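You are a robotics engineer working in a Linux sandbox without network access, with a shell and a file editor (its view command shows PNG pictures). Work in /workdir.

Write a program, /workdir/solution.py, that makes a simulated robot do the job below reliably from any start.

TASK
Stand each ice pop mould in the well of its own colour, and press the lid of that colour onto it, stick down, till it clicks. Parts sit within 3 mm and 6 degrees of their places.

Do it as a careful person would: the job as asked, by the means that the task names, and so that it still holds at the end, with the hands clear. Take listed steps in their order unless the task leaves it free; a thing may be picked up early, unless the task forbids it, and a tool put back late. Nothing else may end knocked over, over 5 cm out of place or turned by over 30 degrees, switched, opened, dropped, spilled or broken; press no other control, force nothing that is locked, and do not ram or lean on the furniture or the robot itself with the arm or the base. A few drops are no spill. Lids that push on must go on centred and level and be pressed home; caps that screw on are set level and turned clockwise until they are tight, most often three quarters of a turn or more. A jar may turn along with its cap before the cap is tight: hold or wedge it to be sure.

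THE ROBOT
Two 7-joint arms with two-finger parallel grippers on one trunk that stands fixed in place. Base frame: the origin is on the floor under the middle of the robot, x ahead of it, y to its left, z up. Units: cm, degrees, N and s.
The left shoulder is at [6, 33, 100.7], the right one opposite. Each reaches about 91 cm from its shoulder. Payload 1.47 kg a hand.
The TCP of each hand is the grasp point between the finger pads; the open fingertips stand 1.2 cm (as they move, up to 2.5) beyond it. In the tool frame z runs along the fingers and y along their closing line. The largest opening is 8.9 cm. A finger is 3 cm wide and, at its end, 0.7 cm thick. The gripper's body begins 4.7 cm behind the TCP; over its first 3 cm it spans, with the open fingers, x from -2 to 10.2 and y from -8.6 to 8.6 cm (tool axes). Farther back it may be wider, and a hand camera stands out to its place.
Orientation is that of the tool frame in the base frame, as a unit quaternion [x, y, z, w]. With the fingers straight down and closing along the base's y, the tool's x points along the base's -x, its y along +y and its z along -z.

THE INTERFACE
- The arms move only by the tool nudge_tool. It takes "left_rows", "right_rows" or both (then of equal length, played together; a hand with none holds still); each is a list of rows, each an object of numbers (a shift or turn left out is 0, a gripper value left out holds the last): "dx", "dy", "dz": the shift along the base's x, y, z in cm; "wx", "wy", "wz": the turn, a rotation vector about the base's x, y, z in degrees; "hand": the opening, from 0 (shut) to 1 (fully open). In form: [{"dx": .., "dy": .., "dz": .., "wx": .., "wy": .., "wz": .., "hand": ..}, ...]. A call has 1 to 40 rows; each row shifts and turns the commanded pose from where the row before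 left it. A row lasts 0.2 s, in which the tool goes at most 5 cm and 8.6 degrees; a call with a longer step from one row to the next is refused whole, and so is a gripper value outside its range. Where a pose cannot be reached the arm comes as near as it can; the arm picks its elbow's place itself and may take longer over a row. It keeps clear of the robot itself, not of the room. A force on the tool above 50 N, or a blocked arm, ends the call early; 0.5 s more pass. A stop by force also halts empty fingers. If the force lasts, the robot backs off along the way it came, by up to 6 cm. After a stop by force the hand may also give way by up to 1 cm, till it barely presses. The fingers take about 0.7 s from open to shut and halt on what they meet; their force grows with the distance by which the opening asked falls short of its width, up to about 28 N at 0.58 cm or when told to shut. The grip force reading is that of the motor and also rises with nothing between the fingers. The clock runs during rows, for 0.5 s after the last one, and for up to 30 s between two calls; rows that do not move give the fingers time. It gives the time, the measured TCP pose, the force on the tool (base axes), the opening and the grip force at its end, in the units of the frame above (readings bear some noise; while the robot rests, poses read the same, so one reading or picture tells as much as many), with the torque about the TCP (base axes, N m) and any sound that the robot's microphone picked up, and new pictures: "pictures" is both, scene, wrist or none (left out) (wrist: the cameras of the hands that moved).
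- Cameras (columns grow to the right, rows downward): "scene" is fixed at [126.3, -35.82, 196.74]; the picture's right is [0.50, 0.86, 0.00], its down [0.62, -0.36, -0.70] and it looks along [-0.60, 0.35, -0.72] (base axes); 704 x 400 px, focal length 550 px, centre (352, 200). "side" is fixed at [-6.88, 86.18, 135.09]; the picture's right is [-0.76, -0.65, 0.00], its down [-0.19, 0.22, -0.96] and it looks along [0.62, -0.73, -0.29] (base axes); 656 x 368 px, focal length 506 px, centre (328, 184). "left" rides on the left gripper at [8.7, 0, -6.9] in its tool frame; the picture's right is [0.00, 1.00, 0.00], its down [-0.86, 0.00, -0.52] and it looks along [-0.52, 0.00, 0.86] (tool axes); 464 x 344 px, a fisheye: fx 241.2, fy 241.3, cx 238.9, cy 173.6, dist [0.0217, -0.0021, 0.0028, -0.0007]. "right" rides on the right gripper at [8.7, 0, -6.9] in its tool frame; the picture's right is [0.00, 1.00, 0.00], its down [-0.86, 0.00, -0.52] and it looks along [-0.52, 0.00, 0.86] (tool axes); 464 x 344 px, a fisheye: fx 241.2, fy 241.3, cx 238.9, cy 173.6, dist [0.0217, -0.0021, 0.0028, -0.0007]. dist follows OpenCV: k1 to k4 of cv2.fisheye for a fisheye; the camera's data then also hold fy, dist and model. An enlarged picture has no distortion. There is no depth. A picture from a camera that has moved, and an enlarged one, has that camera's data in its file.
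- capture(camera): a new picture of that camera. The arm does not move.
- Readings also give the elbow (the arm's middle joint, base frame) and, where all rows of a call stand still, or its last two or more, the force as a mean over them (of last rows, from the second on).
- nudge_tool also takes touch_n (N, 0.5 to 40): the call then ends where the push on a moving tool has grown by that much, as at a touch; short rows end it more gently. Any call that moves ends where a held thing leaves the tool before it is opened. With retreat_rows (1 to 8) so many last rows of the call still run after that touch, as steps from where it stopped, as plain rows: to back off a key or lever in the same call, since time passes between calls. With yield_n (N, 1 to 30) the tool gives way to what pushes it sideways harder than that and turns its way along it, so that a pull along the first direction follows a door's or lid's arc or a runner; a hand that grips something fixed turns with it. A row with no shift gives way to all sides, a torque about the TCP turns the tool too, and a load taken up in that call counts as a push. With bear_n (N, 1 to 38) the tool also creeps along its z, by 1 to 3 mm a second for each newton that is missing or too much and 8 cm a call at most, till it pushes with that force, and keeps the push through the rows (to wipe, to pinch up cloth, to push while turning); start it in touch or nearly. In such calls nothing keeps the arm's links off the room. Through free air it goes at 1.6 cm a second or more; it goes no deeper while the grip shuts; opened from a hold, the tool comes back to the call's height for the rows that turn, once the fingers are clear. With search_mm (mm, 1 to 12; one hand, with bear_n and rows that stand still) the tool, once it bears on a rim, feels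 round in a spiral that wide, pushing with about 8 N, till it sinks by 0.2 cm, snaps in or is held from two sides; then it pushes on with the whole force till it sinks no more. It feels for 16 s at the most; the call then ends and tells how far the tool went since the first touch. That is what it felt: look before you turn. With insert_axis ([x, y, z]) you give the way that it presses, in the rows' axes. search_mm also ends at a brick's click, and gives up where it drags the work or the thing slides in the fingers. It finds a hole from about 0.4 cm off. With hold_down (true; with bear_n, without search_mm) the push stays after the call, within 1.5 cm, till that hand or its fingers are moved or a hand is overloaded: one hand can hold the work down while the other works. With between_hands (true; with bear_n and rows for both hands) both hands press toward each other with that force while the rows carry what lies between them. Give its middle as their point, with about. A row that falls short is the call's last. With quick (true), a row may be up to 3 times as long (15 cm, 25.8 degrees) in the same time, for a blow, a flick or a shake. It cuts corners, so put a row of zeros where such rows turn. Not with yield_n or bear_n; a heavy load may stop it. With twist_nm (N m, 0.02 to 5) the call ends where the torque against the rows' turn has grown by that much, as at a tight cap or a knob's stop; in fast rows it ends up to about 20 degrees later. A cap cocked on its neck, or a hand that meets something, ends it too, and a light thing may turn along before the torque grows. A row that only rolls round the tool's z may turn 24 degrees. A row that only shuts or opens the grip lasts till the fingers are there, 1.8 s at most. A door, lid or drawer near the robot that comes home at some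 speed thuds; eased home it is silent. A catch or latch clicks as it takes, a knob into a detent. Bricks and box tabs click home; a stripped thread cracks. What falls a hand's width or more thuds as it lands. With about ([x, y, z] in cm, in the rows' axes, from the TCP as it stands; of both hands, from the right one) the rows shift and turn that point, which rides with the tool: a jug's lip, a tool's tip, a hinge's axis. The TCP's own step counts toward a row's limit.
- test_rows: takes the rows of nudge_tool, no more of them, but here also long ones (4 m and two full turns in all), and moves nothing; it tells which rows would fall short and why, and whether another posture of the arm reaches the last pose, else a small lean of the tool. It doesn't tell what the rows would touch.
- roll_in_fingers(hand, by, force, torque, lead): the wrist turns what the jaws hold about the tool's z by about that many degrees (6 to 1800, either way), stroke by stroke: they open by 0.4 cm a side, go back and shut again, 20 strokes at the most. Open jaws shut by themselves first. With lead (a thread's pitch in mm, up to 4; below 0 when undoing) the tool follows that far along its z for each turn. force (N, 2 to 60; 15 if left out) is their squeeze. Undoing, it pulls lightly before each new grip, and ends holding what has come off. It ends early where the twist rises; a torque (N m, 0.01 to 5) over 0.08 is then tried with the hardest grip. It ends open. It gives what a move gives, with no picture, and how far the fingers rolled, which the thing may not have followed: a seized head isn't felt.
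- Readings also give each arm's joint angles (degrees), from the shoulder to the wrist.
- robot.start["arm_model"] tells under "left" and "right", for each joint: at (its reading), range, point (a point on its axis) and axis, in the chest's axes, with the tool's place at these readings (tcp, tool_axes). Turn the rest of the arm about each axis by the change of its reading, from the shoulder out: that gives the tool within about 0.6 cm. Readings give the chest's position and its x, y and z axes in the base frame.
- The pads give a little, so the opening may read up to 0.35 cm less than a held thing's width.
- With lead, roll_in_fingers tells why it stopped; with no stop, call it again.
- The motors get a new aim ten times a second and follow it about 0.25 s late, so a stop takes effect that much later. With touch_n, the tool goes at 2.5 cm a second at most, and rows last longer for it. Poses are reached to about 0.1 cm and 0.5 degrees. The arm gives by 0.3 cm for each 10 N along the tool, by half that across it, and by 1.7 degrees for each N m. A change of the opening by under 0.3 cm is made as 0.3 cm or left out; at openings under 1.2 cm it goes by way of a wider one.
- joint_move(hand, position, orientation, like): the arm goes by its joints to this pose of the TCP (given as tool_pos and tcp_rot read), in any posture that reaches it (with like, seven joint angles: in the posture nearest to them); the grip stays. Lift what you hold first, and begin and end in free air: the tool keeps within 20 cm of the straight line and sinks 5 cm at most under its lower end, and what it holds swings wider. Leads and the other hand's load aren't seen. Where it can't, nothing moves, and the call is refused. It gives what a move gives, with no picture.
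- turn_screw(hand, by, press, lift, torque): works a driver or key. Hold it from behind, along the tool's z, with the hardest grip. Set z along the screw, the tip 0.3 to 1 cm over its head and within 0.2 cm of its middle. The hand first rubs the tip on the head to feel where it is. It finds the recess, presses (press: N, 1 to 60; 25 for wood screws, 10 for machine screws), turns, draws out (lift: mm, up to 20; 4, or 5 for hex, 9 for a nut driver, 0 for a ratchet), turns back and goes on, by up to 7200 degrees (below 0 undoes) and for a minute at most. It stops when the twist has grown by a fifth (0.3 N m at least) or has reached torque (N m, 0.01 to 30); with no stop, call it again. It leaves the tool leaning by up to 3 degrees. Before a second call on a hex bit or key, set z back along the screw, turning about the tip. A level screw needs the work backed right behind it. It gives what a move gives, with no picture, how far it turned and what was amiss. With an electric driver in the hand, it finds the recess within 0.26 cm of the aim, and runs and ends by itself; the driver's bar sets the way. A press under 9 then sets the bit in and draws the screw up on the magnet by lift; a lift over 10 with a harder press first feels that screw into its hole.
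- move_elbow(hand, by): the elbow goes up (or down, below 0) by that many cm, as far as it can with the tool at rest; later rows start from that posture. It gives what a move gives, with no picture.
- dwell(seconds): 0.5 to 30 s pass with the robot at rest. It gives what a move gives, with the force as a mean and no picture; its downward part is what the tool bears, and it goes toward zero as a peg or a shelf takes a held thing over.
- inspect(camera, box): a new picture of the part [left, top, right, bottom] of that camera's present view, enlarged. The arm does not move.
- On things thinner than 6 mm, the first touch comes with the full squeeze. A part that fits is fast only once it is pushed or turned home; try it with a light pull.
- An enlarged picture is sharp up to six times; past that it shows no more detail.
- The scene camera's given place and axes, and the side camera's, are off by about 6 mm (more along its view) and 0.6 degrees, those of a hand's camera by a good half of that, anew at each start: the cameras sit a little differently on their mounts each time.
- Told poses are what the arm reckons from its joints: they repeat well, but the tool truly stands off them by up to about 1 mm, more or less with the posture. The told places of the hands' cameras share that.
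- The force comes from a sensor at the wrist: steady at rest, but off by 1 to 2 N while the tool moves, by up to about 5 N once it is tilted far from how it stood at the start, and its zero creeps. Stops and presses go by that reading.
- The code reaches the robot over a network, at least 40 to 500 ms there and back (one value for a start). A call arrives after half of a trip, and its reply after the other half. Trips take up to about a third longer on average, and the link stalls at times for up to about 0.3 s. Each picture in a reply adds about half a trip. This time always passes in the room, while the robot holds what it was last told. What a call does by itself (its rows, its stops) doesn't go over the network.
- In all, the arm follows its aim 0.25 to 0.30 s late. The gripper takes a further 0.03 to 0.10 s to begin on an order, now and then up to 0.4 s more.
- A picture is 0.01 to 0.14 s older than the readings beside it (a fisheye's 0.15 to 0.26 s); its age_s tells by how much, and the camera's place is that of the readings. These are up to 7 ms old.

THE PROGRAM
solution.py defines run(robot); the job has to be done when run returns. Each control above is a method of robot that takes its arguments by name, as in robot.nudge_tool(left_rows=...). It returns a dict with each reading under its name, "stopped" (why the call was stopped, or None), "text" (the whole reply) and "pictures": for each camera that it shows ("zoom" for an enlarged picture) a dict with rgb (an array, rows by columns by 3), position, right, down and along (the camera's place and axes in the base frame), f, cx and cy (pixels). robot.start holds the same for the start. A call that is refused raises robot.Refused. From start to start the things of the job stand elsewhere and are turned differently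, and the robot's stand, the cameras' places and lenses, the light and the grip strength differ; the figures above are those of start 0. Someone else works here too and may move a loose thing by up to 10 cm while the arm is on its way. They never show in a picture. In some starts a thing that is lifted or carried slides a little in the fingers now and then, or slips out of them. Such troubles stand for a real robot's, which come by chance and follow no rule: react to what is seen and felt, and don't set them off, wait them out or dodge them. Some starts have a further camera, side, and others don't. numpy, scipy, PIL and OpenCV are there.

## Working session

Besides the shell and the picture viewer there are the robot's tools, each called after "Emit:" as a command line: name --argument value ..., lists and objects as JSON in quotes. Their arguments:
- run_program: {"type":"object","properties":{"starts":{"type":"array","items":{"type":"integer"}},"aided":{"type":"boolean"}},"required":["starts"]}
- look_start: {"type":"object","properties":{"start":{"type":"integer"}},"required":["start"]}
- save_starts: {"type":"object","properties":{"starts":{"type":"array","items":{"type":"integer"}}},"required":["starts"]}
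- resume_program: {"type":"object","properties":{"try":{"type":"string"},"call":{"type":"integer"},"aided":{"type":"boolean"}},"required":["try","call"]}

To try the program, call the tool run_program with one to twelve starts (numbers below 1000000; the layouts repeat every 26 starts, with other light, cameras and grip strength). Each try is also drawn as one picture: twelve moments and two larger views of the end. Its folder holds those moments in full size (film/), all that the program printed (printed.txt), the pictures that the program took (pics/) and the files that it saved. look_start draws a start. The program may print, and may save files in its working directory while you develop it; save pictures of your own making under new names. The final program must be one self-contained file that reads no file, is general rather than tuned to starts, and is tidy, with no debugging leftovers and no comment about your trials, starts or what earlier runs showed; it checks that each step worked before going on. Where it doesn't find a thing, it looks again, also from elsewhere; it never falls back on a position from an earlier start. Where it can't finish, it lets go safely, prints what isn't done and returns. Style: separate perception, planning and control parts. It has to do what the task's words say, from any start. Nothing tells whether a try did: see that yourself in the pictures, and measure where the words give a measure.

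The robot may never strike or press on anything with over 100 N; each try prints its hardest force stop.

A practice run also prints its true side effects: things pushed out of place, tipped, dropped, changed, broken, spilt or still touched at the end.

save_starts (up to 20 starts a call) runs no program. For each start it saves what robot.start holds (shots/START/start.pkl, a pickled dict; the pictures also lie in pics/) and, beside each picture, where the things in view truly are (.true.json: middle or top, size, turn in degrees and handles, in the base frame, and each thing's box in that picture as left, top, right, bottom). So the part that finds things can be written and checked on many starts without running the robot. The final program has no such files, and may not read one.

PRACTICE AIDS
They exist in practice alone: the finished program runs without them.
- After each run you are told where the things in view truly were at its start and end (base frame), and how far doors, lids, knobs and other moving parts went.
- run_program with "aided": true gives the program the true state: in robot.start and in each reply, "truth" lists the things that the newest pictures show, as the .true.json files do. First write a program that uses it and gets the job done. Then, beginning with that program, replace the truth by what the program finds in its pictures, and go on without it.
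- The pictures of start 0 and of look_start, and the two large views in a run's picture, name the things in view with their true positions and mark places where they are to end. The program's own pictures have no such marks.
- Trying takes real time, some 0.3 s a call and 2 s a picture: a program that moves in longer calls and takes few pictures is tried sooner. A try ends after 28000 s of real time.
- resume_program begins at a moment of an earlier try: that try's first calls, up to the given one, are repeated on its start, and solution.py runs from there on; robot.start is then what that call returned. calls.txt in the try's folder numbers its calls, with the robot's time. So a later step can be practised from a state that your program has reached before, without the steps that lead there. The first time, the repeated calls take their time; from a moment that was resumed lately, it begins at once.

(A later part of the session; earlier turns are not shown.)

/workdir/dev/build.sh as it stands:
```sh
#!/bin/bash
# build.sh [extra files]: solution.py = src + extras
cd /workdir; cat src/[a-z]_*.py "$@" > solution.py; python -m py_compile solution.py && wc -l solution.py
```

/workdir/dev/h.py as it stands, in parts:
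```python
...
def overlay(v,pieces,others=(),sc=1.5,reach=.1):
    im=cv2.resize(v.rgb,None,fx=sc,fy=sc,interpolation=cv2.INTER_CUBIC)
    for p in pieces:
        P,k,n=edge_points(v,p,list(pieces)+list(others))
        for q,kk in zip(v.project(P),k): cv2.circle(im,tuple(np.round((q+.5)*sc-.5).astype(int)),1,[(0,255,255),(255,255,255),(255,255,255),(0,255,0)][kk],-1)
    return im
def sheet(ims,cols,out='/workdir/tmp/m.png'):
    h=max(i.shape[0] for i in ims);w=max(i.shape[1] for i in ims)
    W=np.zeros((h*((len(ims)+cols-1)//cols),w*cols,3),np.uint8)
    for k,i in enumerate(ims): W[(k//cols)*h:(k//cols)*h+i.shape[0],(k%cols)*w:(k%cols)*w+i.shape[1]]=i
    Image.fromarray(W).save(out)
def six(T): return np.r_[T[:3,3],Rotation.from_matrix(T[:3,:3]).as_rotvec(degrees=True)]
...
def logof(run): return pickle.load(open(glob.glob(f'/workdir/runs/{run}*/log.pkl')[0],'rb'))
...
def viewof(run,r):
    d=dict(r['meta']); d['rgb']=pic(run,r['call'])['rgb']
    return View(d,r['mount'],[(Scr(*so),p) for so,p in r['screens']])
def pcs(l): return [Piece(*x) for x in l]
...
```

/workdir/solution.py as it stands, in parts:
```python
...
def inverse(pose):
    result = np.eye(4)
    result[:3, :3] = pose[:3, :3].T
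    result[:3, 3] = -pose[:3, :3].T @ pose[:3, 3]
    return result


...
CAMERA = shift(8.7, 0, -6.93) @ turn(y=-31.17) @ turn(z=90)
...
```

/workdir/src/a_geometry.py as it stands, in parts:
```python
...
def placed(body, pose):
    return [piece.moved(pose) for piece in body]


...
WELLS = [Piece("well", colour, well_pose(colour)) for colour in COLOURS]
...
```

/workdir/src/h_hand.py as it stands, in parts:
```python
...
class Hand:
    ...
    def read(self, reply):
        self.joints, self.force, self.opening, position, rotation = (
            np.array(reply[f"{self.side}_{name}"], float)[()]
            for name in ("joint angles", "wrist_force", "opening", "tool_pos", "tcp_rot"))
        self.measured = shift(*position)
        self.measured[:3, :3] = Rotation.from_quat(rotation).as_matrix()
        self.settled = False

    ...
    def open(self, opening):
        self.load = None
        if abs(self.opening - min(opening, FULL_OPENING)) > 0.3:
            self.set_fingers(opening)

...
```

Emit:
run_program --starts '[0]'

```text
start 0: the program ran to its end; ended at 80 s after 36 calls; force stops 0; side effects: none; picture: runs/011_start0/film.png
truly, at the start (base frame, cm): 
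truly, at the end (base frame, cm): 
  40.2 c20 calibrate [ 0.03 -0.2  -0.11  0.04  0.23 -0.07] [52.51  6.16 90.14  0.04 -0.   -3.66] 0.55 from [52.41  6.23 90.45  0.    0.   -3.93]
  64.8 c31 calibrate [-0.18  0.4  -0.39  0.35 -0.   -0.63] [52.6   6.18 90.18 -0.03  0.02 -3.83] 0.64 from [52.71  6.15 89.99  0.04 -0.   -4.26]
  64.8 c31 parts: missing [] seated [] cpu 2.8
       ('mould', 'pink') [59.59 35.07 90.18] axis [0. 0. 1.] yaw -159
       ('mould', 'blue') [64.12 21.   90.18] axis [0. 0. 1.] yaw 0
       ('mould', 'green') [63.75 13.43 90.18] axis [0. 0. 1.] yaw 60
       ('mould', 'yellow') [51.36 34.2  90.18] axis [0. 0. 1.] yaw 109
       ('mould', 'red') [52.1  23.57 90.18] axis [0. 0. 1.] yaw 164
       ('lid', 'pink') [ 58.21 -28.07  90.18] axis [0. 0. 1.] yaw 158
       ('lid', 'blue') [ 54.5  -17.5   90.18] axis [0. 0. 1.] yaw -176
       ('lid', 'green') [ 66.5  -17.89  90.18] axis [0. 0. 1.] yaw -6
       ('lid', 'yellow') [ 51.99 -10.18  90.18] axis [0. 0. 1.] yaw -163
       ('lid', 'red') [63.14 -7.41 90.18] axis [0. 0. 1.] yaw -23
  64.8 c31 PLAN ('mould', 'pink') Fetch  0.44 left 2.74 [59.59 35.07 98.48] [ 0.93  0.36 -0.  ] [-0. -0. -1.] [ 59.59  35.07 110.48] [-2. 13.  0. 78.  0. 89. 19.] cpu 1.5
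  76.3 c35    measure <genexpr> ('mould', 'pink') p15 [ 0.12 -0.05  0.01  0.03 -0.01 -4.74] 0.90
  76.3 c35    measure <genexpr> ('mould', 'pink') p15 [ 0.05  0.04  0.01  0.04 -0.   -0.75] 0.90
Traceback (most recent call last):
  File "solution.py", line 1633, in run
    try: _run(Spy(robot))
         ~~~~^^^^^^^^^^^^
  File "solution.py", line 1552, in run
    undone = Job(robot).run()
  File "solution.py", line 1541, in run
    self.advance(part)
    ~~~~~~~~~~~~^^^^^^
  File "solution.py", line 1514, in advance
    self.pick(part, plan)
    ~~~~~~~~~^^^^^^^^^^^^
  File "solution.py", line 1422, in pick
    if self.approach(hand, fetch.visit, work):
       ~~~~~~~~~~~~~^^^^^^^^^^^^^^^^^^^^^^^^^
  File "solution.py", line 1411, in approach
    hand.way_out = [above] + [gate] * (gap_between(above, gate)[0] > 2)
                             ~~~~~~~^~~~~~~~~~~~~~~~~~~~~~~~~~~~~~~~~~~
TypeError: can't multiply sequence by non-int of type 'numpy.bool'
  79.3 c36 cpu 7.563228248
```

```bash
cd /workdir; sed -i 's/hand.way_out = \[above\] + \[gate\] \* (gap_between(above, gate)\[0\] > 2)/hand.way_out = [above, gate] if gap_between(above, gate)[0] > 2 else [above]/' src/i_job.py
cat > tmp/a.py <<'E'
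exec(open('dev/h.py').read())
L=logof('011'); ims=[]
for e in L:
    if e['what']=='calibrate':
        m,r,q=e['result']
        for x in e['views']:
            v=viewof('011',x); v.pose=v.told@m
            ims.append(overlay(v,placed(WELLS,r),sc=1))
            print(v.told[:3,3],v.told[:3,2],v.focal,v.size)
sheet(ims[:8],4)
E
python tmp/a.py
```

```text
[ 52.38 -15.73 120.99] [ 0.    0.58 -0.81] [634.3 634.3] [464 464]
[ 30.45  17.39 121.01] [ 0.55 -0.28 -0.78] [590.2 590.2] [464 464]
[ 52.41  17.32 120.95] [-0.   -0.33 -0.94] [492.7 492.7] [464 464]
[ 61.44  -4.65 121.01] [-0.27  0.32 -0.91] [512.4 512.4] [464 464]
[ 41.38  -4.66 120.98] [ 0.32  0.32 -0.89] [518.8 518.8] [464 464]
[ 30.66 -15.75 121.13] [ 0.5   0.5  -0.71] [831.7 831.7] [464 464]
[ 61.55  -4.92 121.14] [-0.27  0.32 -0.91] [516. 516.] [464 464]
[ 61.59  28.17 121.1 ] [-0.23 -0.56 -0.79] [668.8 668.8] [464 464]
[ 41.62   6.18 121.16] [ 0.33 -0.   -0.94] [512.7 512.7] [464 464]
[ 30.56  28.13 121.12] [ 0.5  -0.5  -0.71] [772.2 772.2] [464 464]
```

View /workdir/tmp/m.png

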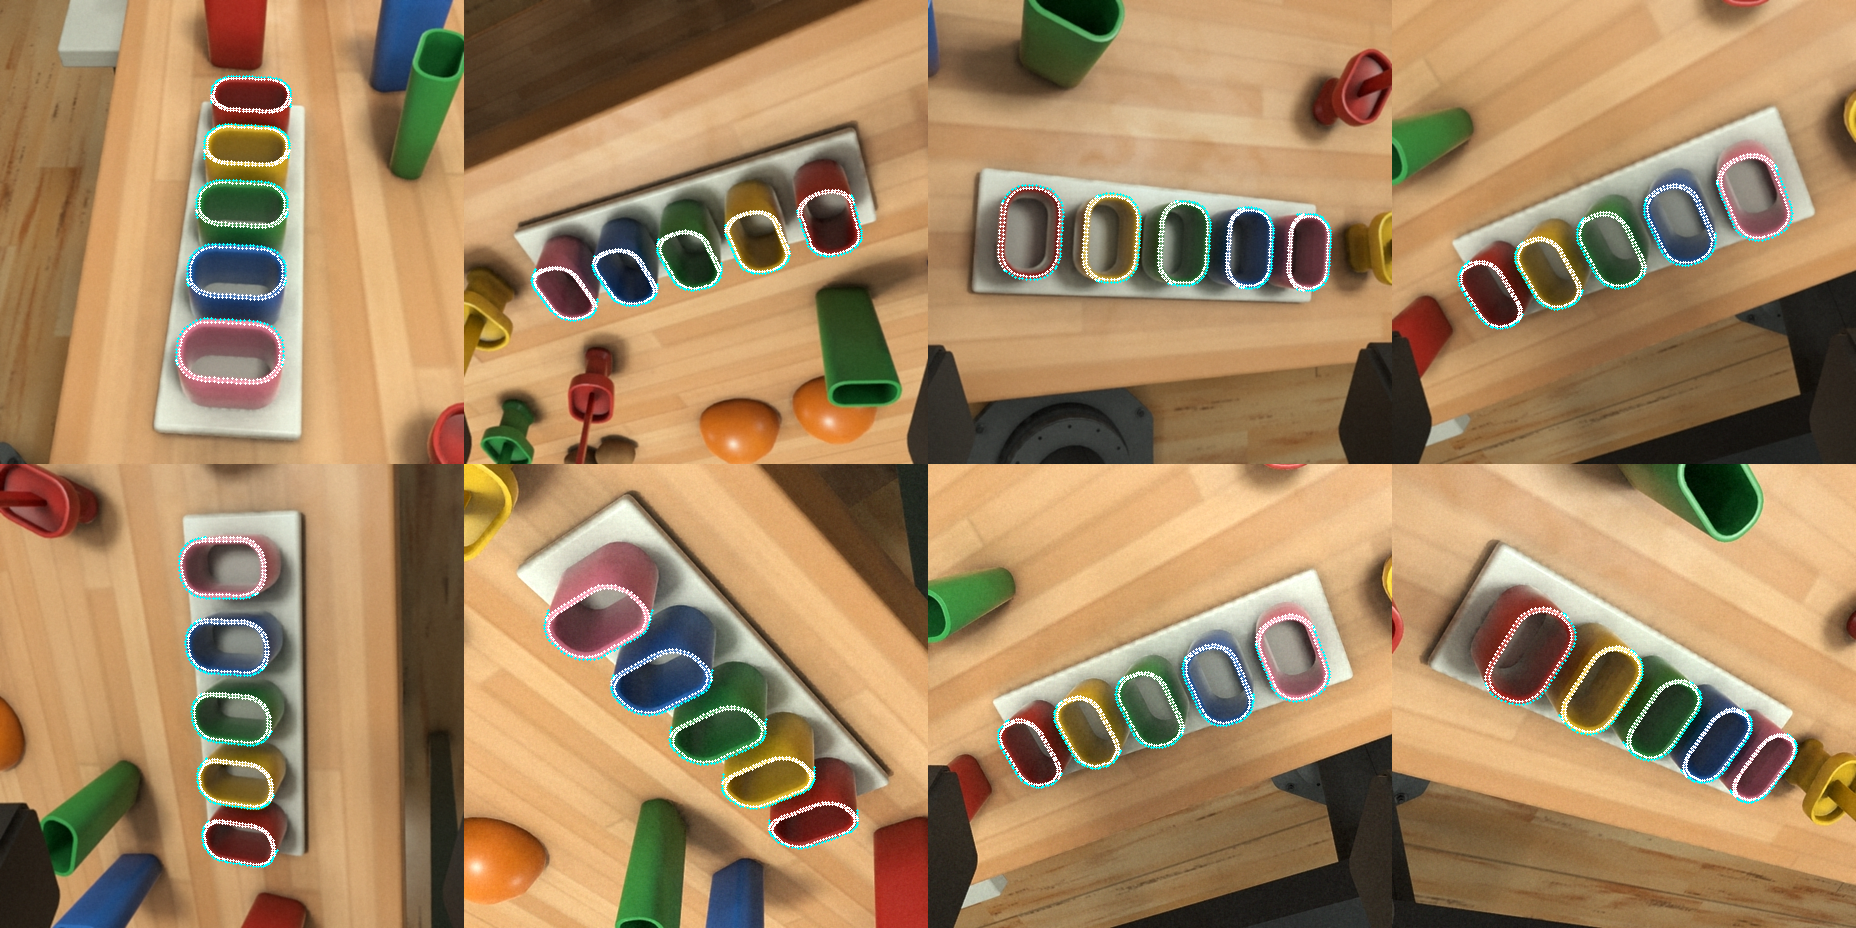

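```bash
cd /workdir; dev/build.sh dev/hook.py
```

```text
1636 solution.py
```

Emit:
run_program --starts '[0]'

```text
start 0: the program ran to its end; ended at 749 s after 351 calls; force stops 0; side effects: pops lid blue is still touched; picture: runs/012_start0/film.png
truly, at the start (base frame, cm): 
truly, at the end (base frame, cm): 
7.51 90.11] axis [0. 0. 1.] yaw 140
 659.1 c310 PLAN ('lid', 'blue') Visit  0.35 [ 52.19   2.49 102.51] [ 1.   -0.08  0.03] [ 0.03  0.01 -1.  ] [ 47.18   5.8  111.26] [34.  3.  0. 90. -1. 86. 29.] cpu 0.6
 669.0 c313    measure <genexpr> ('lid', 'blue') p119 [-0.   -0.01 -0.01 -0.1   0.13 -0.03] 0.56
 669.0 c313    measure <genexpr> ('lid', 'blue') p119 [ 0.25 -0.   -0.25  0.2   2.18 -0.3 ] 0.00
 669.0 c314    measure measure_seated ('mould', 'blue') p120 [ 0.15 -0.03 -0.    0.01  0.14  1.68] 0.26
Setback: the blue mould isn't seen in its well.
 684.2 c322 parts: missing [('mould', 'blue'), ('lid', 'pink'), ('lid', 'yellow'), ('lid', 'red')] seated [('mould', 'green'), ('mould', 'pink'), ('mould', 'yellow')] cpu 1.4
       ('mould', 'red') [53.26 15.34 90.11] axis [0. 0. 1.] yaw 12
       ('lid', 'green') [ 66.68 -17.97  90.11] axis [0. 0. 1.] yaw 166
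 700.1 c330 parts: missing [('mould', 'blue'), ('mould', 'red'), ('lid', 'pink'), ('lid', 'yellow')] seated [('mould', 'green'), ('mould', 'pink'), ('mould', 'yellow')] cpu 3.5
       ('lid', 'green') [ 66.68 -18.04  90.11] axis [0. 0. 1.] yaw 171
       ('lid', 'red') [63.21 -7.43 90.11] axis [0. 0. 1.] yaw 138
 700.1 c330 PLAN ('lid', 'blue') Visit  0.36 [ 52.07   2.36 102.5 ] [ 1.   -0.09  0.02] [ 0.03  0.01 -1.  ] [ 47.07   5.68 111.25] [34.  3.  0. 90. -1. 86. 29.] cpu 0.6
 708.8 c333    measure <genexpr> ('lid', 'blue') p130 [-0.01  0.   -0.   -0.12  0.16 -0.08] 0.58
 708.8 c333    measure <genexpr> ('lid', 'blue') p130 [ 0.04  0.    0.12 -0.17 -1.08 -0.  ] 0.00
 708.8 c334    measure measure_seated ('mould', 'blue') p131 [ 0.33  0.07 -0.   -0.04  0.47  1.64] 0.25
Setback: the blue mould isn't seen in its well.
 723.3 c342 parts: missing [('mould', 'blue'), ('lid', 'pink'), ('lid', 'yellow'), ('lid', 'red')] seated [('mould', 'green'), ('mould', 'pink'), ('mould', 'yellow')] cpu 1.6
       ('mould', 'red') [53.37 15.84 98.61] axis [ 0.  0. -1.] yaw 176
       ('lid', 'green') [ 66.68 -18.04  90.11] axis [0. 0. 1.] yaw 168
 739.5 c350 parts: missing [('mould', 'blue'), ('mould', 'red'), ('lid', 'pink')] seated [('mould', 'green'), ('mould', 'pink'), ('mould', 'yellow')] cpu 3.9
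       ('lid', 'green') [ 66.68 -18.04  90.11] axis [0. 0. 1.] yaw 168
       ('lid', 'yellow') [ 54.26 -10.02  94.04] axis [-0.94  0.08 -0.34] yaw 175
       ('lid', 'red') [63.28 -7.43 90.11] axis [0. 0. 1.] yaw 135
Not done: blue mould, red mould, pink lid, blue lid, green lid, yellow lid, red lid
 749.1 c351 cpu 100.851314309
```

```bash
cd /workdir; grep -v "^       (" runs/012_start0/printed.txt | cut -c1-170 | head -130
```

```text
  40.1 c20 calibrate [ 0.13 -0.23 -0.08 -0.    0.05 -0.02] [52.5   6.14 90.13  0.01  0.01 -3.67] 0.53 from [52.43  6.19 90.45  0.    0.   -3.95]
  63.3 c31 calibrate [-0.08  0.46 -0.36  0.49 -0.18 -0.37] [52.61  6.18 90.12 -0.03  0.02 -4.09] 0.64 from [52.7   6.13 89.98  0.01  0.01 -4.27]
  63.3 c31 parts: missing [] seated [] cpu 2.6
  63.3 c31 PLAN ('mould', 'pink') Fetch  0.43 left 2.74 [59.81 35.1  98.42] [ 0.91  0.41 -0.  ] [-0. -0. -1.] [ 59.81  35.1  110.42] [-2. 13.  0. 78.  0. 89. 22.] cpu 1.5
  74.6 c35    measure <genexpr> ('mould', 'pink') p15 [-0.15 -0.09  0.02  0.1   0.02 -8.03] 0.90
  74.6 c35    measure <genexpr> ('mould', 'pink') p15 [-0.05 -0.03  0.02  0.09  0.03  0.44] 0.90
  83.8 c37    feel left 0.00 off [-0.05 -0.08 -0.05  0.    0.12  0.08]
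  85.2 c38    grip 2.72 of 2.74 [-0.1 -0.3  0.1]
  87.2 c39 PLAN ('mould', 'pink') Visit  0.09 [51.99 -2.59 99.38] [ 1.   -0.07 -0.  ] [-0. -0. -1.] [ 51.99  -2.59 110.43] [38. 24.  0. 62.  0. 94. 34.] cpu 0.0
  90.0 c42    measure <genexpr> ('mould', 'pink') p17 [-0.05  0.01  0.11  0.23 -0.4   0.23] 0.80
  90.0 c42    measure <genexpr> ('mould', 'pink') p17 [ 0.45  0.01 -0.52  0.19  4.41  0.12] 0.79
  90.0 c43    measure measure_rack ('well', 'pink') p18 [ 0.02  0.01 -0.01 -0.    0.   -0.03] 0.55
 102.3 c46    feel left 0.55 off [-0.16 -0.17  0.49  0.05  0.03 -0.23]
 105.8 c49    measure measure_seated ('mould', 'pink') p19 [ 0.   -0.16  0.05 -0.01 -0.21  0.01] 0.91
 105.8 c49 PLAN ('mould', 'blue') Fetch  0.78 left 2.74 [64.11 21.04 98.42] [ 0.96  0.28 -0.  ] [-0. -0. -1.] [ 64.11  21.04 110.41] [12. 28.  0. 56.  0. 95. 28.] cpu 2.0
Setback: the yellow well is no longer where it was.
 129.7 c61 parts: missing [] seated [('mould', 'pink')] cpu 2.1
 129.7 c61 PLAN ('mould', 'blue') Fetch  0.87 left 2.74 [64.01 20.91 98.41] [ 0.94  0.33 -0.  ] [-0. -0. -1.] [ 64.01  20.91 110.41] [12. 28.  0. 57.  0. 95. 31.] cpu 2.1
 140.6 c65    measure <genexpr> ('mould', 'blue') p26 [  0.     0.03   0.01   0.03  -0.01 -12.74] 0.77
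 140.6 c65    measure <genexpr> ('mould', 'blue') p26 [ 0.08  0.03  0.01  0.04 -0.    0.71] 0.77
 140.6 c65 PLAN ('mould', 'blue') Fetch  0.77 left 2.74 [64.02 20.93 98.42] [0.99 0.12 0.  ] [ 0.  0. -1.] [ 64.02  20.93 110.41] [12. 28.  0. 57. -0. 95. 19.] cpu 1.9
 145.8 c68    measure <genexpr> ('mould', 'blue') p28 [-0.   -0.    0.02  0.   -0.01 -0.15] 0.74
 145.8 c68    measure <genexpr> ('mould', 'blue') p28 [-0.   -0.    0.02  0.   -0.01 -0.15] 0.74
 154.8 c70    feel left 0.00 off [-0.07 -0.06 -0.03 -0.03  0.02  0.24]
 156.4 c71    grip 2.72 of 2.74 [-0.2 -0.1  0.2]
 158.5 c72 PLAN ('mould', 'blue') Visit  0.61 [52.19  1.79 99.36] [ 1.  -0.1 -0. ] [-0.  0. -1.] [ 52.19   1.79 110.41] [34. 18.  0. 71.  0. 91. 28.] cpu 0.0
 161.0 c75    measure <genexpr> ('mould', 'blue') p30 [-0.05  0.01 -0.54 -0.22 -0.14  0.34] 0.77
 161.0 c75    measure <genexpr> ('mould', 'blue') p30 [ 0.17  0.01 -0.3  -0.21  4.65  0.33] 0.77
 161.0 c76    measure measure_rack ('well', 'pink') p31 [-0.02 -0.07 -0.   -0.    0.    1.32] 0.55
 173.3 c79    feel left 0.54 off [-0.17 -0.16  0.49  0.24 -0.09 -0.08]
 176.8 c82    measure measure_seated ('mould', 'blue') p32 [ 0.06 -0.05  0.04 -0.11 -0.19  0.01] 1.00
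 176.8 c82 PLAN ('mould', 'green') Fetch  0.84 left 4.53 [63.58 13.38 98.41] [ 0.89 -0.37  0.26] [ 0.24 -0.1  -0.97] [ 63.58  13.38 110.41] [18. 14.  0. 81.  1. 70. -4.] 
 183.9 c86    measure <genexpr> ('mould', 'green') p34 [ 0.18 -0.08  0.02  0.02  0.04  1.43] 0.80
 183.9 c86    measure <genexpr> ('mould', 'green') p34 [ 0.06 -0.02  0.02  0.02  0.03 -1.56] 0.80
 193.6 c88    feel left 0.00 off [-0.09  0.15  0.08 -0.01  0.12  0.  ]
 195.7 c89    grip 4.56 of 4.53 [-0.1 -0.2  0.3]
 197.8 c90 PLAN ('mould', 'green') Visit  0.12 [52.59  6.11 99.36] [-0.07 -0.96  0.26] [-0.02 -0.26 -0.97] [ 52.59   6.11 110.41] [ 24.   7.   0.  88.  14.  80. -72.] cpu
 200.4 c93    measure <genexpr> ('mould', 'green') p36 [-0.01  0.    0.13 -0.53 -0.05 -0.04] 0.93
 200.4 c93    measure <genexpr> ('mould', 'green') p36 [ 0.06  0.   -0.12 -0.53  1.96 -0.03] 0.94
 200.4 c94    measure measure_rack ('well', 'pink') p37 [-0.05  0.02  0.   -0.   -0.    0.17] 0.55
 211.8 c97    feel left 0.49 off [-0.02 -0.08  0.49  0.18 -0.1  -0.  ]
 215.3 c100    measure measure_seated ('mould', 'green') p38 [ 0.05 -0.03  0.04 -0.3   0.03  0.  ] 0.96
 215.3 c100 PLAN ('mould', 'yellow') Fetch  0.67 left 4.53 [51.47 34.26 98.41] [ 0.95  0.32 -0.  ] [-0. -0. -1.] [ 51.47  34.26 110.41] [-2. -4.  0. 99.  0. 85. 17.] cpu 
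 222.3 c104    measure <genexpr> ('mould', 'yellow') p40 [-0.07 -0.06  0.05 -0.06 -0.    1.43] 1.00
 222.3 c104    measure <genexpr> ('mould', 'yellow') p40 [ 0.05  0.05  0.05 -0.06  0.   -0.07] 1.00
 231.3 c106    feel left 0.00 off [-0.02 -0.02 -0.05  0.06  0.    0.03]
 233.6 c107    grip 4.56 of 4.53 [ 0.  -0.1  0.4]
 235.7 c108 PLAN ('mould', 'yellow') Visit  0.15 [52.85 10.52 99.36] [-0.07 -1.    0.  ] [-0. -0. -1.] [ 52.85  10.52 110.41] [ 26.   9.   0.  83.   0.  88. -68.] cpu 0.0
 238.7 c111    measure <genexpr> ('mould', 'yellow') p42 [-0.06  0.    0.06  0.04 -0.42 -0.18] 0.76
 238.7 c111    measure <genexpr> ('mould', 'yellow') p42 [ 0.35  0.   -0.43  0.04 -0.35 -0.18] 0.78
 238.7 c112    measure measure_rack ('well', 'pink') p43 [-0.02  0.01 -0.    0.   -0.   -0.06] 0.45
 250.2 c115    feel left 0.50 off [-0.03 -0.08  0.49  0.1   0.02 -0.12]
 253.7 c118    measure measure_seated ('mould', 'yellow') p44 [ 0.05 -0.06  0.05 -0.22  0.03 -0.36] 0.96
 253.7 c118 PLAN ('mould', 'red') Fetch  0.55 left 4.53 [52.03 23.56 98.41] [-0.22 -0.98 -0.  ] [ 0.  0. -1.] [ 52.03  23.56 110.41] [ 12.  -1.   0.  96.   0.  85. -91.] 
 260.5 c122    measure <genexpr> ('mould', 'red') p46 [ 0.17 -0.2  -0.    0.03 -0.02  4.62] 0.78
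 260.5 c122    measure <genexpr> ('mould', 'red') p46 [-0.04 -0.08 -0.    0.03 -0.02  1.63] 0.78
 270.2 c124    feel left 0.00 off [-0.11  0.08 -0.03  0.39  0.23  0.02]
 272.4 c125    grip 4.51 of 4.53 [-0.6  0.   0.3]
 274.4 c126 PLAN ('mould', 'red') Visit  0.02 [53.16 14.92 99.36] [-0.07 -1.    0.  ] [ 0. -0. -1.] [ 53.16  14.92 110.41] [ 21.   6.   0.  87.   0.  87. -73.] cpu 0.0
 276.7 c129    measure <genexpr> ('mould', 'red') p48 [ 0.1   0.    0.08  0.47 -0.12  0.01] 0.73
 276.7 c129    measure <genexpr> ('mould', 'red') p48 [ 0.4   0.   -0.52  0.5  -0.03  0.04] 0.72
 276.7 c130    measure measure_rack ('well', 'pink') p49 [-0.01 -0.02 -0.   -0.   -0.   -0.08] 0.53
 289.0 c133    feel left 0.52 off [-0.09 -0.11  0.5  -0.23 -0.15  0.43]
 292.4 c136    measure measure_seated ('mould', 'red') p50 [ 0.   -0.16  0.04 -0.31 -0.    0.2 ] 0.95
 292.4 c136 PLAN ('lid', 'pink') Fetch  0.93 right 0.37 [ 58.23 -28.02  98.81] [ 0.88 -0.47 -0.  ] [-0.  0. -1.] [ 58.23 -28.02 110.81] [ 5. 10.  0. 81. -0. 89. 33.] cpu 
 301.8 c141    measure <genexpr> ('lid', 'pink') p52 [ 0.1  -0.06 -0.02  0.    0.03  8.83] 0.78
 301.8 c141    measure <genexpr> ('lid', 'pink') p52 [ 0.09 -0.07 -0.02  0.01  0.03  0.87] 0.78
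 310.9 c143    feel left 0.00 off [ 0.05  0.02 -0.01  0.07  0.42  0.28]
 312.5 c144    grip 0.45 of 0.37 [-0.7  0.7  0.3]
 314.5 c145 PLAN ('lid', 'pink') Handover  0.75 2.1 [0. 0. 1.] [ 58.    -8.7  112.11] [-0.  1.  0.] [ -1.  14.   0. 108.  90.  90.  13.] cpu 0.9
 316.8 c146    via 1
 321.2 c149    measure <genexpr> ('lid', 'pink') p53 [-0.05 -0.    0.02 -0.35  0.49 -0.39] 0.70
 321.2 c149    measure <genexpr> ('lid', 'pink') p53 [ 0.02 -0.03 -0.17  1.14 -0.34  0.31] 0.21
 325.4 c151    measure pass_over ('lid', 'pink') p54 [ 0.01 -0.08 -0.13  0.08  0.04 -0.02] 0.67
 330.7 c153    feel left 0.00 off [-0.04 -0.03 -0.02 -0.27  0.12  0.11]
 332.6 c154    grip 1.96 of 2.10 [-0.3  0.3 -0.3]
 338.7 c157 PLAN ('lid', 'pink') Visit  0.43 [ 51.86  -2.65 102.51] [ 1.   -0.07  0.  ] [ 0. -0. -1.] [ 47.12   1.03 111.26] [38. 10.  0. 81.  0. 89. 34.] cpu 0.8
 342.7 c160    measure <genexpr> ('lid', 'pink') p56 [-0.1   0.01  0.12  0.35  0.31  0.2 ] 0.68
 342.7 c160    measure <genexpr> ('lid', 'pink') p56 [ 0.01  0.   -0.06  0.19 -0.47 -0.06] 0.00
 342.7 c161    measure measure_seated ('mould', 'pink') p57 [ 0.09 -0.03  0.05  0.33 -0.35 -0.05] 0.92
 352.9 c164    feel left 0.73 off [-0.05 -0.13  0.71  0.14  0.15  0.19]
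 354.5 c165      press [ 51.98  -2.78 102.86] [-0.4 -0.3 -0.2] 2.13
 356.1 c166      press [ 52.    -2.84 102.6 ] [-1.2  0.   2.2] 2.13
 357.7 c167      press [ 51.98  -2.85 102.58] [-1.4  0.5  8.6] 2.13
 359.3 c168      press [ 52.    -2.87 102.56] [-3.   1.2 15.1] 2.13
 360.9 c169      press [ 52.02  -2.87 102.56] [-4.   1.7 21.3] 2.13
 362.6 c170   ! nudge_tool ['heard: snap'] None
 362.6 c170      press [ 52.01  -2.83 102.44] [-3.5  1.7 23.9] 2.13
 363.8 c171      press [ 52.01  -2.84 102.45] [-0.9  0.4 15.8] 2.13
 369.2 c175    measure measure_seated ('lid', 'pink') p58 [ 0.17 -0.08  0.01  0.15 -0.16 -0.28] 0.72
 369.2 c175 PLAN ('lid', 'blue') Fetch  0.94 right 0.37 [ 54.38 -17.42  98.81] [ 1. -0. -0.] [-0.  0. -1.] [ 54.38 -17.42 113.81] [18.  8.  0. 79. -0. 93. 18.] cpu 2.6
 378.4 c179    measure <genexpr> ('lid', 'blue') p60 [ 0.24  0.05  0.    0.03  0.05 -8.29] 0.70
 378.4 c179    measure <genexpr> ('lid', 'blue') p60 [ 0.1  -0.01  0.    0.03  0.05  0.67] 0.70
 389.4 c181    feel left 0.00 off [ 0.02  0.13 -0.09 -0.04 -0.04  0.03]
 390.9 c182    grip 0.45 of 0.37 [-0.4  1.   0.3]
 393.2 c183 PLAN ('lid', 'blue') Handover  0.94 2.1 [0. 0. 1.] [ 58.    -8.7  112.11] [-0.  1.  0.] [ -1.  14.   0. 108.  90.  90.  13.] cpu 1.7
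 396.3 c184    via 1
 400.5 c187    measure <genexpr> ('lid', 'blue') p61 [-0.    0.   -0.01 -0.28 -0.2  -0.35] 0.69
 400.5 c187    measure <genexpr> ('lid', 'blue') p61 [ 0.26 -0.01 -0.38  0.13  0.22 -0.1 ] 0.56
 404.7 c189    measure pass_over ('lid', 'blue') p62 [ 0.    0.09 -0.11  0.11 -0.26 -0.05] 0.65
 410.0 c191    feel left 0.00 off [-0.1  -0.12 -0.08 -0.19  0.19 -0.1 ]
 411.4 c192    grip 1.96 of 2.10 [0.  0.2 0.4]
 417.4 c195 PLAN ('lid', 'blue') Visit  0.61 [ 52.18   1.73 102.51] [ 1.   -0.07  0.  ] [ 0. -0. -1.] [ 47.21   5.1  114.26] [34.  6.  0. 80.  0. 93. 30.] cpu 1.6
 422.1 c198    measure <genexpr> ('lid', 'blue') p64 [-0.08  0.01  0.07 -0.14  0.08  0.08] 0.73
 422.1 c198    measure <genexpr> ('lid', 'blue') p64 [ 0.39  0.01 -0.26 -0.13 -1.83  0.05] 0.70
 422.1 c199    measure measure_seated ('mould', 'blue') p65 [ 0.11 -0.1   0.05  0.28 -0.51 -0.14] 0.92
 433.9 c202    feel left 0.79 off [-0.03 -0.07  0.78 -0.16  0.22 -0.05]
 435.5 c203      press [ 52.3    1.53 103.12] [-0.8 -0.3  3. ] 2.13
 437.1 c204      press [ 52.33   1.55 103.11] [-1.8 -0.2  6.8] 2.13
 438.7 c205      press [ 52.34   1.52 103.07] [-2.5  1.3 12.1] 2.13
 440.3 c206      press [ 52.33   1.54 103.02] [-2.3  1.2 17.1] 2.13
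 441.9 c207      press [ 52.34   1.51 103.  ] [-2.9  1.8 21.1] 2.13
 443.5 c208      press [ 52.33   1.53 102.97] [-3.   1.9 25.9] 2.13
 445.1 c209      press [ 52.33   1.54 102.95] [-3.2  2.4 30. ] 2.13
 446.7 c210      press [ 52.33   1.57 102.95] [-3.4  2.5 37.4] 2.13
 448.3 c211      press [ 52.35   1.54 102.96] [-3.1  1.5 36.3] 2.13
 449.5 c212   ! nudge_tool ['heard: snap'] None
 449.5 c212      press [ 52.17   1.6  102.36] [-0.4 -1.  12.7] 2.13
Setback: the blue lid didn't click.
 464.9 c222 parts: missing [('mould', 'blue'), ('lid', 'pink'), ('lid', 'red')] seated [('mould', 'green'), ('mould', 'pink'), ('mould', 'yellow')] cpu 2.2
 482.9 c230 parts: missing [('mould', 'blue'), ('mould', 'red'), ('lid', 'pink')] seated [('mould', 'green'), ('mould', 'pink'), ('mould', 'yellow')] cpu 4.3
 482.9 c230 PLAN ('lid', 'blue') Visit  0.28 [ 52.32   2.56 102.58] [ 1.   -0.08 -0.  ] [-0.  0. -1.] [ 47.3    5.86 111.33] [33.  4.  0. 88. -0. 88. 29.] cpu 0.8
 493.6 c233    measure <genexpr> ('lid', 'blue') p75 [ 0.04 -0.   -0.07 -0.17 -2.45  0.05] 0.58
 493.6 c233    measure <genexpr> ('lid', 'blue') p75 [ 0.21  0.01 -0.23 -0.19  2.    0.07] 0.18
 493.6 c234    measure measure_seated ('mould', 'blue') p76 [ 0.33 -0.09 -0.    0.01 -0.03  0.27] 0.32
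Setback: the blue mould isn't seen in its well.
 509.5 c242 parts: missing [('mould', 'blue'), ('mould', 'red'), ('lid', 'pink'), ('lid', 'yellow'), ('lid', 'red')] seated [('mould', 'green'), ('mould', 'pink'), ('moul
 527.5 c250 parts: missing [('mould', 'blue'), ('mould', 'red'), ('lid', 'pink'), ('lid', 'yellow')] seated [('mould', 'green'), ('mould', 'pink'), ('mould', 'yellow')] c
 527.5 c250 PLAN ('lid', 'blue') Visit  0.35 [ 52.14   2.56 102.51] [ 1.   -0.08  0.04] [ 0.04  0.   -1.  ] [ 47.14   5.87 111.26] [34.  2.  0. 91. -1. 85. 29.] cpu 0.7
 538.3 c253    measure <genexpr> ('lid', 'blue') p86 [-0.01 -0.01 -0.01 -0.06  0.57 -0.05] 0.57
```

View /workdir/runs/012_start0/film.png

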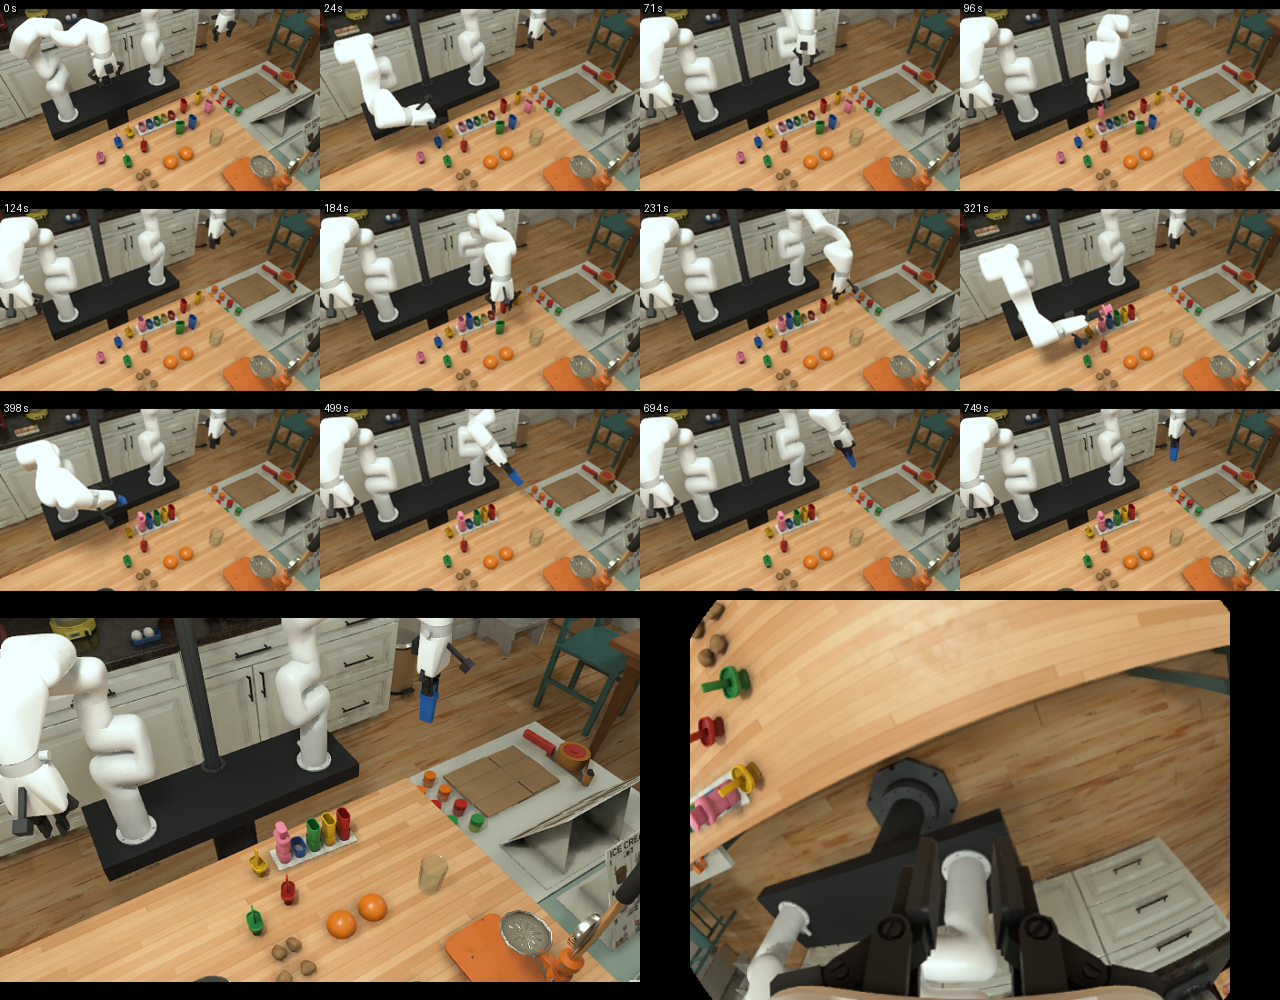

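```bash
cd /workdir; ls -l --time-style=full-iso runs/012_start0/ runs/011_start0/solution.py runs/011_start0/film.png | awk '{print $7,$9}'; ls -l --time-style=full-iso runs/012_start0/pics | awk '{print $7,$9}' | sed -n '2p;12p;100p;$p'
cat > tmp/a.py <<'E'
exec(open('dev/h.py').read())
R='012'; L=logof(R); ims=[]
for e in L:
    if e['what']=='measure' and e['views'][0]['call'] in (17,30,42,56,57,64,65,61,62,58):
        v=viewof(R,e['views'][0]); tool=v.told@inverse(CAMERA); p,q=e['result']
        print(e['views'][0]['call'],e['body'][0][:2],six(inverse(tool)@p@e['body'][0][2]),six(p@e['body'][0][2]),round(q,2),'tool',tool[:3,3])
        if not ims or last!=e['views'][0]['call']: ims.append(overlay(v,placed(pcs(e['body']),p),pcs(e['others']),1.0))
        last=e['views'][0]['call']
sheet([ims[k] for k in (0,1,3,4,5,6,7,8)],4)
E
python tmp/a.py
```

```text
00:00:00.000000000 runs/011_start0/film.png
15:12:52.152707243 runs/011_start0/solution.py
 
 
 
00:00:00.000000000 calls.txt
15:48:10.133966481 film
00:00:00.000000000 film.png
15:46:54.885963731 log.pkl
15:46:25.670050848 pics
15:46:54.874937017 printed.txt
15:15:53.021587412 solution.py
00:00:00.000000000 000_left.json
00:00:00.000000000 006_left.json
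00:00:00.000000000 151_left.json
00:00:00.000000000 399_left.png
17 ('mould', 'pink') [ -0.11  -0.02   8.41  -0.36 179.6    0.36] [ 52.04  -2.38 102.01   0.73  -0.34 175.64] 0.8 tool [ 52.16  -2.41 110.42]
17 ('mould', 'pink') [ -0.13  -0.02   8.42  -0.21 179.61   0.3 ] [ 52.02  -2.38 102.     0.71  -0.28 175.74] 0.79 tool [ 52.16  -2.41 110.42]
30 ('mould', 'blue') [ -0.08   0.04   7.76 179.78   0.53   0.23] [ 52.25   1.92 102.62  -0.24   0.09  -5.88] 0.77 tool [ 52.32   1.96 110.38]
30 ('mould', 'blue') [ -0.08   0.04   7.76 179.77   0.5    0.23] [ 52.25   1.92 102.62  -0.24   0.09  -5.86] 0.77 tool [ 52.32   1.96 110.38]
42 ('mould', 'yellow') [  -0.12   -0.01    8.36 -126.85  127.25   -0.42] [ 52.91  10.66 102.06   0.2    0.08  -3.79] 0.76 tool [ 52.91  10.57 110.42]
42 ('mould', 'yellow') [  -0.13   -0.01    8.37 -126.88  127.29   -0.34] [ 52.91  10.67 102.04   0.13   0.08  -3.78] 0.78 tool [ 52.91  10.57 110.42]
56 ('lid', 'pink') [  -0.1     0.01   -0.48   -0.48    0.55 -179.8 ] [ 47.07   1.06 111.71   7.33 179.31   0.53] 0.68 tool [ 47.17   1.06 111.24]
56 ('lid', 'pink') [ -3.75   0.     4.    16.2   -0.28 179.19] [ 43.45   1.35 107.22   6.51 169.32  -0.34] 0.0 tool [ 47.17   1.06 111.24]
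57 ('mould', 'pink') [   5.02    3.32   20.15 -179.67    0.31    0.2 ] [52.   -2.64 91.11  0.32 -0.36 -4.29] 0.92 tool [ 47.17   1.06 111.24]
58 ('lid', 'pink') [ 5.02  3.54  8.12  0.31 -0.03  0.12] [  52.01   -2.75  103.12 -179.72    7.1    -0.27] 0.72 tool [ 47.25   1.19 111.22]
61 ('lid', 'blue') [ -0.03   0.04   8.69 179.72  -0.55   0.31] [ 57.92  -0.03 112.14  84.9   35.14 -34.56] 0.69 tool [ 57.98  -8.72 112.14]
61 ('lid', 'blue') [  -0.26   -0.03    9.17 -179.87    0.16    0.35] [ 57.81   0.46 112.36  85.07  34.92 -35.2 ] 0.56 tool [ 57.98  -8.72 112.14]
62 ('lid', 'blue') [-0.05  0.05  6.34  0.01 -0.38 -0.13] [ 57.98   0.08 112.21  84.89  34.95 -34.82] 0.65 tool [ 57.94   6.42 112.16]
64 ('lid', 'blue') [-0.08  0.01 -0.53 -0.14  0.08  0.08] [ 47.17   5.16 114.79 179.69  -6.99   0.23] 0.73 tool [ 47.24   5.16 114.26]
64 ('lid', 'blue') [-0.24  0.01 -0.29 -0.13  0.57  0.06] [ 47.     5.17 114.55 179.69  -6.96   1.  ] 0.7 tool [ 47.24   5.16 114.26]
65 ('mould', 'blue') [   5.34    3.1    23.16 -179.69   -0.01    0.69] [52.36  1.66 91.11  0.26 -0.52 -4.39] 0.92 tool [ 47.24   5.17 114.26]
```

View /workdir/tmp/m.png

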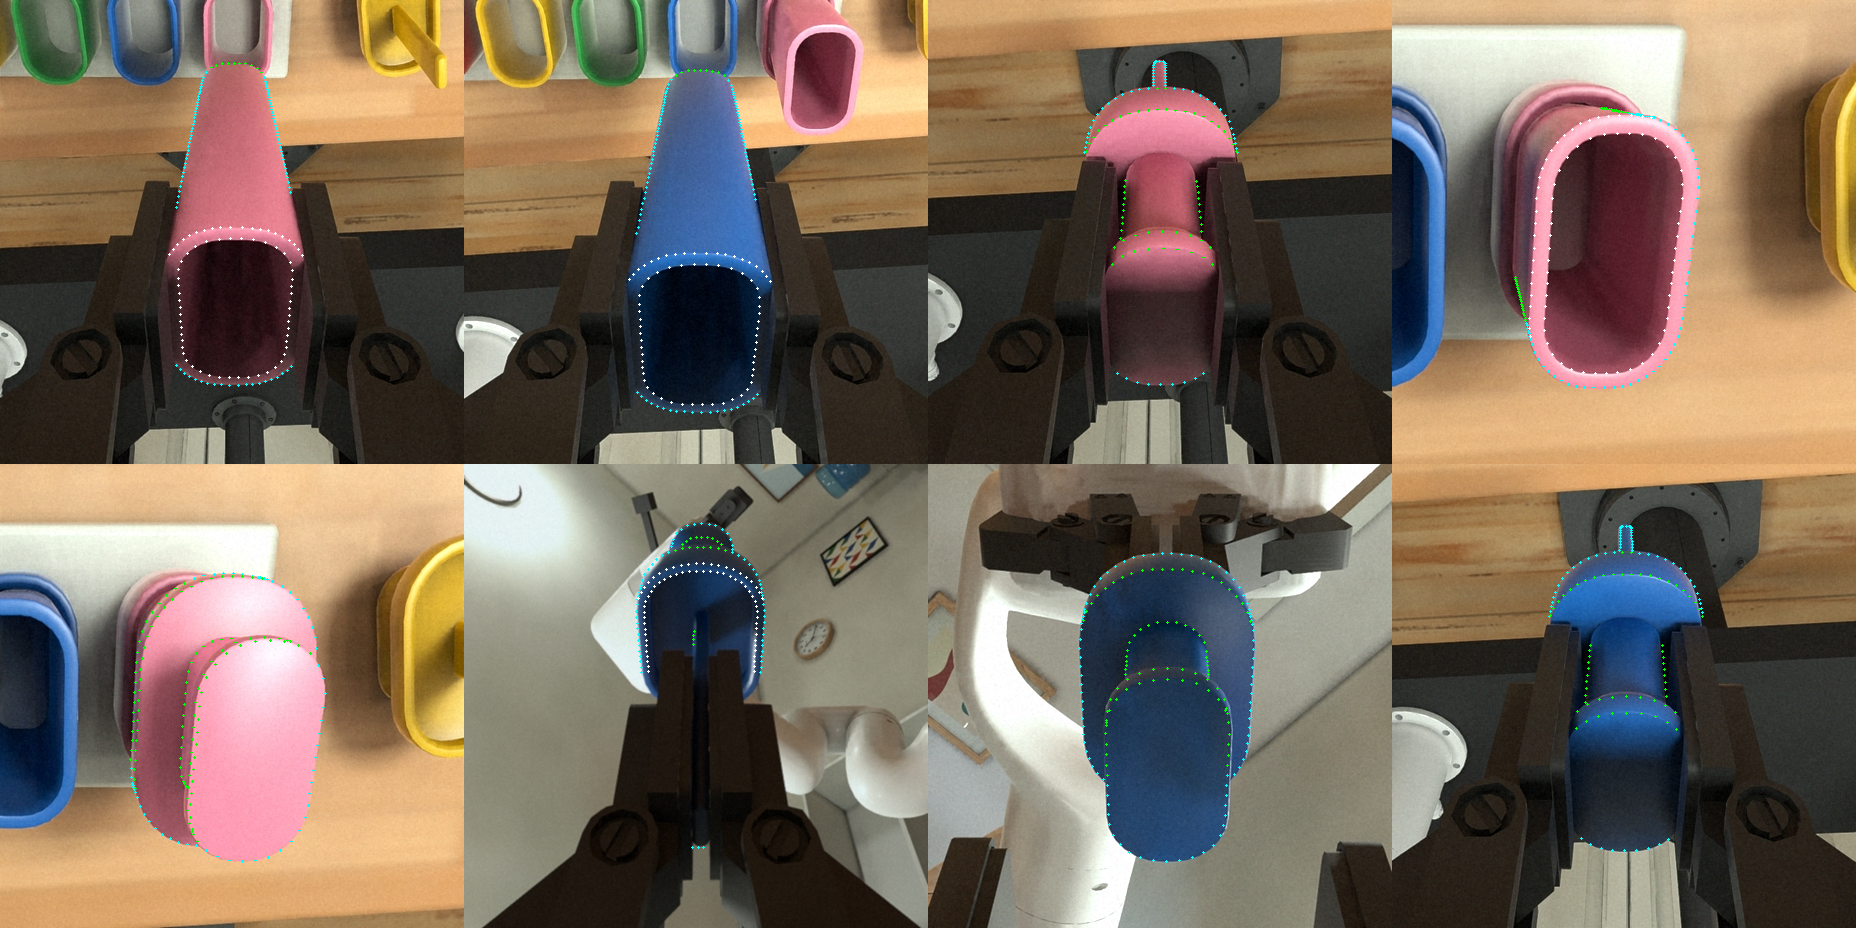

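```bash
cd /workdir; for r in runs/0{03,04,05,06,07,08,09,10,11,12}*; do a=$(stat -c %Y $r/solution.py); b=$(stat -c %Y $r/printed.txt); c=$(stat -c %Y $r/film); echo $r real $((b-a)) film $((c-b)) calls $(wc -l < $r/calls.txt) jm $(grep -c joint_move $r/calls.txt) pics $(grep -c -E 'capture|inspect' $r/calls.txt) zoom $(grep -c inspect $r/calls.txt) sim $(tail -1 $r/calls.txt | cut -d' ' -f2); done; nproc; uptime
```

```text
runs/003_start0 real 2 film 10 calls 1 jm 0 pics 1 zoom 0 sim 0.3
runs/004_start0 real 15 film 12 calls 10 jm 0 pics 10 zoom 10 sim 6.1
runs/005_start0 real 120 film 15 calls 39 jm 0 pics 19 zoom 17 sim 67.7
runs/006_start9 real 60 film 11 calls 24 jm 5 pics 10 zoom 4 sim 34.3
runs/007_start0 real 263 film 17 calls 51 jm 5 pics 13 zoom 13 sim 100.3
runs/008_start0 real 253 film 12 calls 54 jm 5 pics 11 zoom 11 sim 105.1
runs/009_start0 real 561 film 16 calls 158 jm 98 pics 60 zoom 0 sim 327.3
runs/010_start0 real 411 film 14 calls 99 jm 57 pics 42 zoom 18 sim 221.0
runs/011_start0 real 124 film 9 calls 36 jm 18 pics 16 zoom 11 sim 79.3
runs/012_start0 real 1861 film 76 calls 351 jm 112 pics 140 zoom 54 sim 749.1
2
 18:19:21 up  7:41,  0 users,  load average: 0.10, 0.03, 0.01
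```

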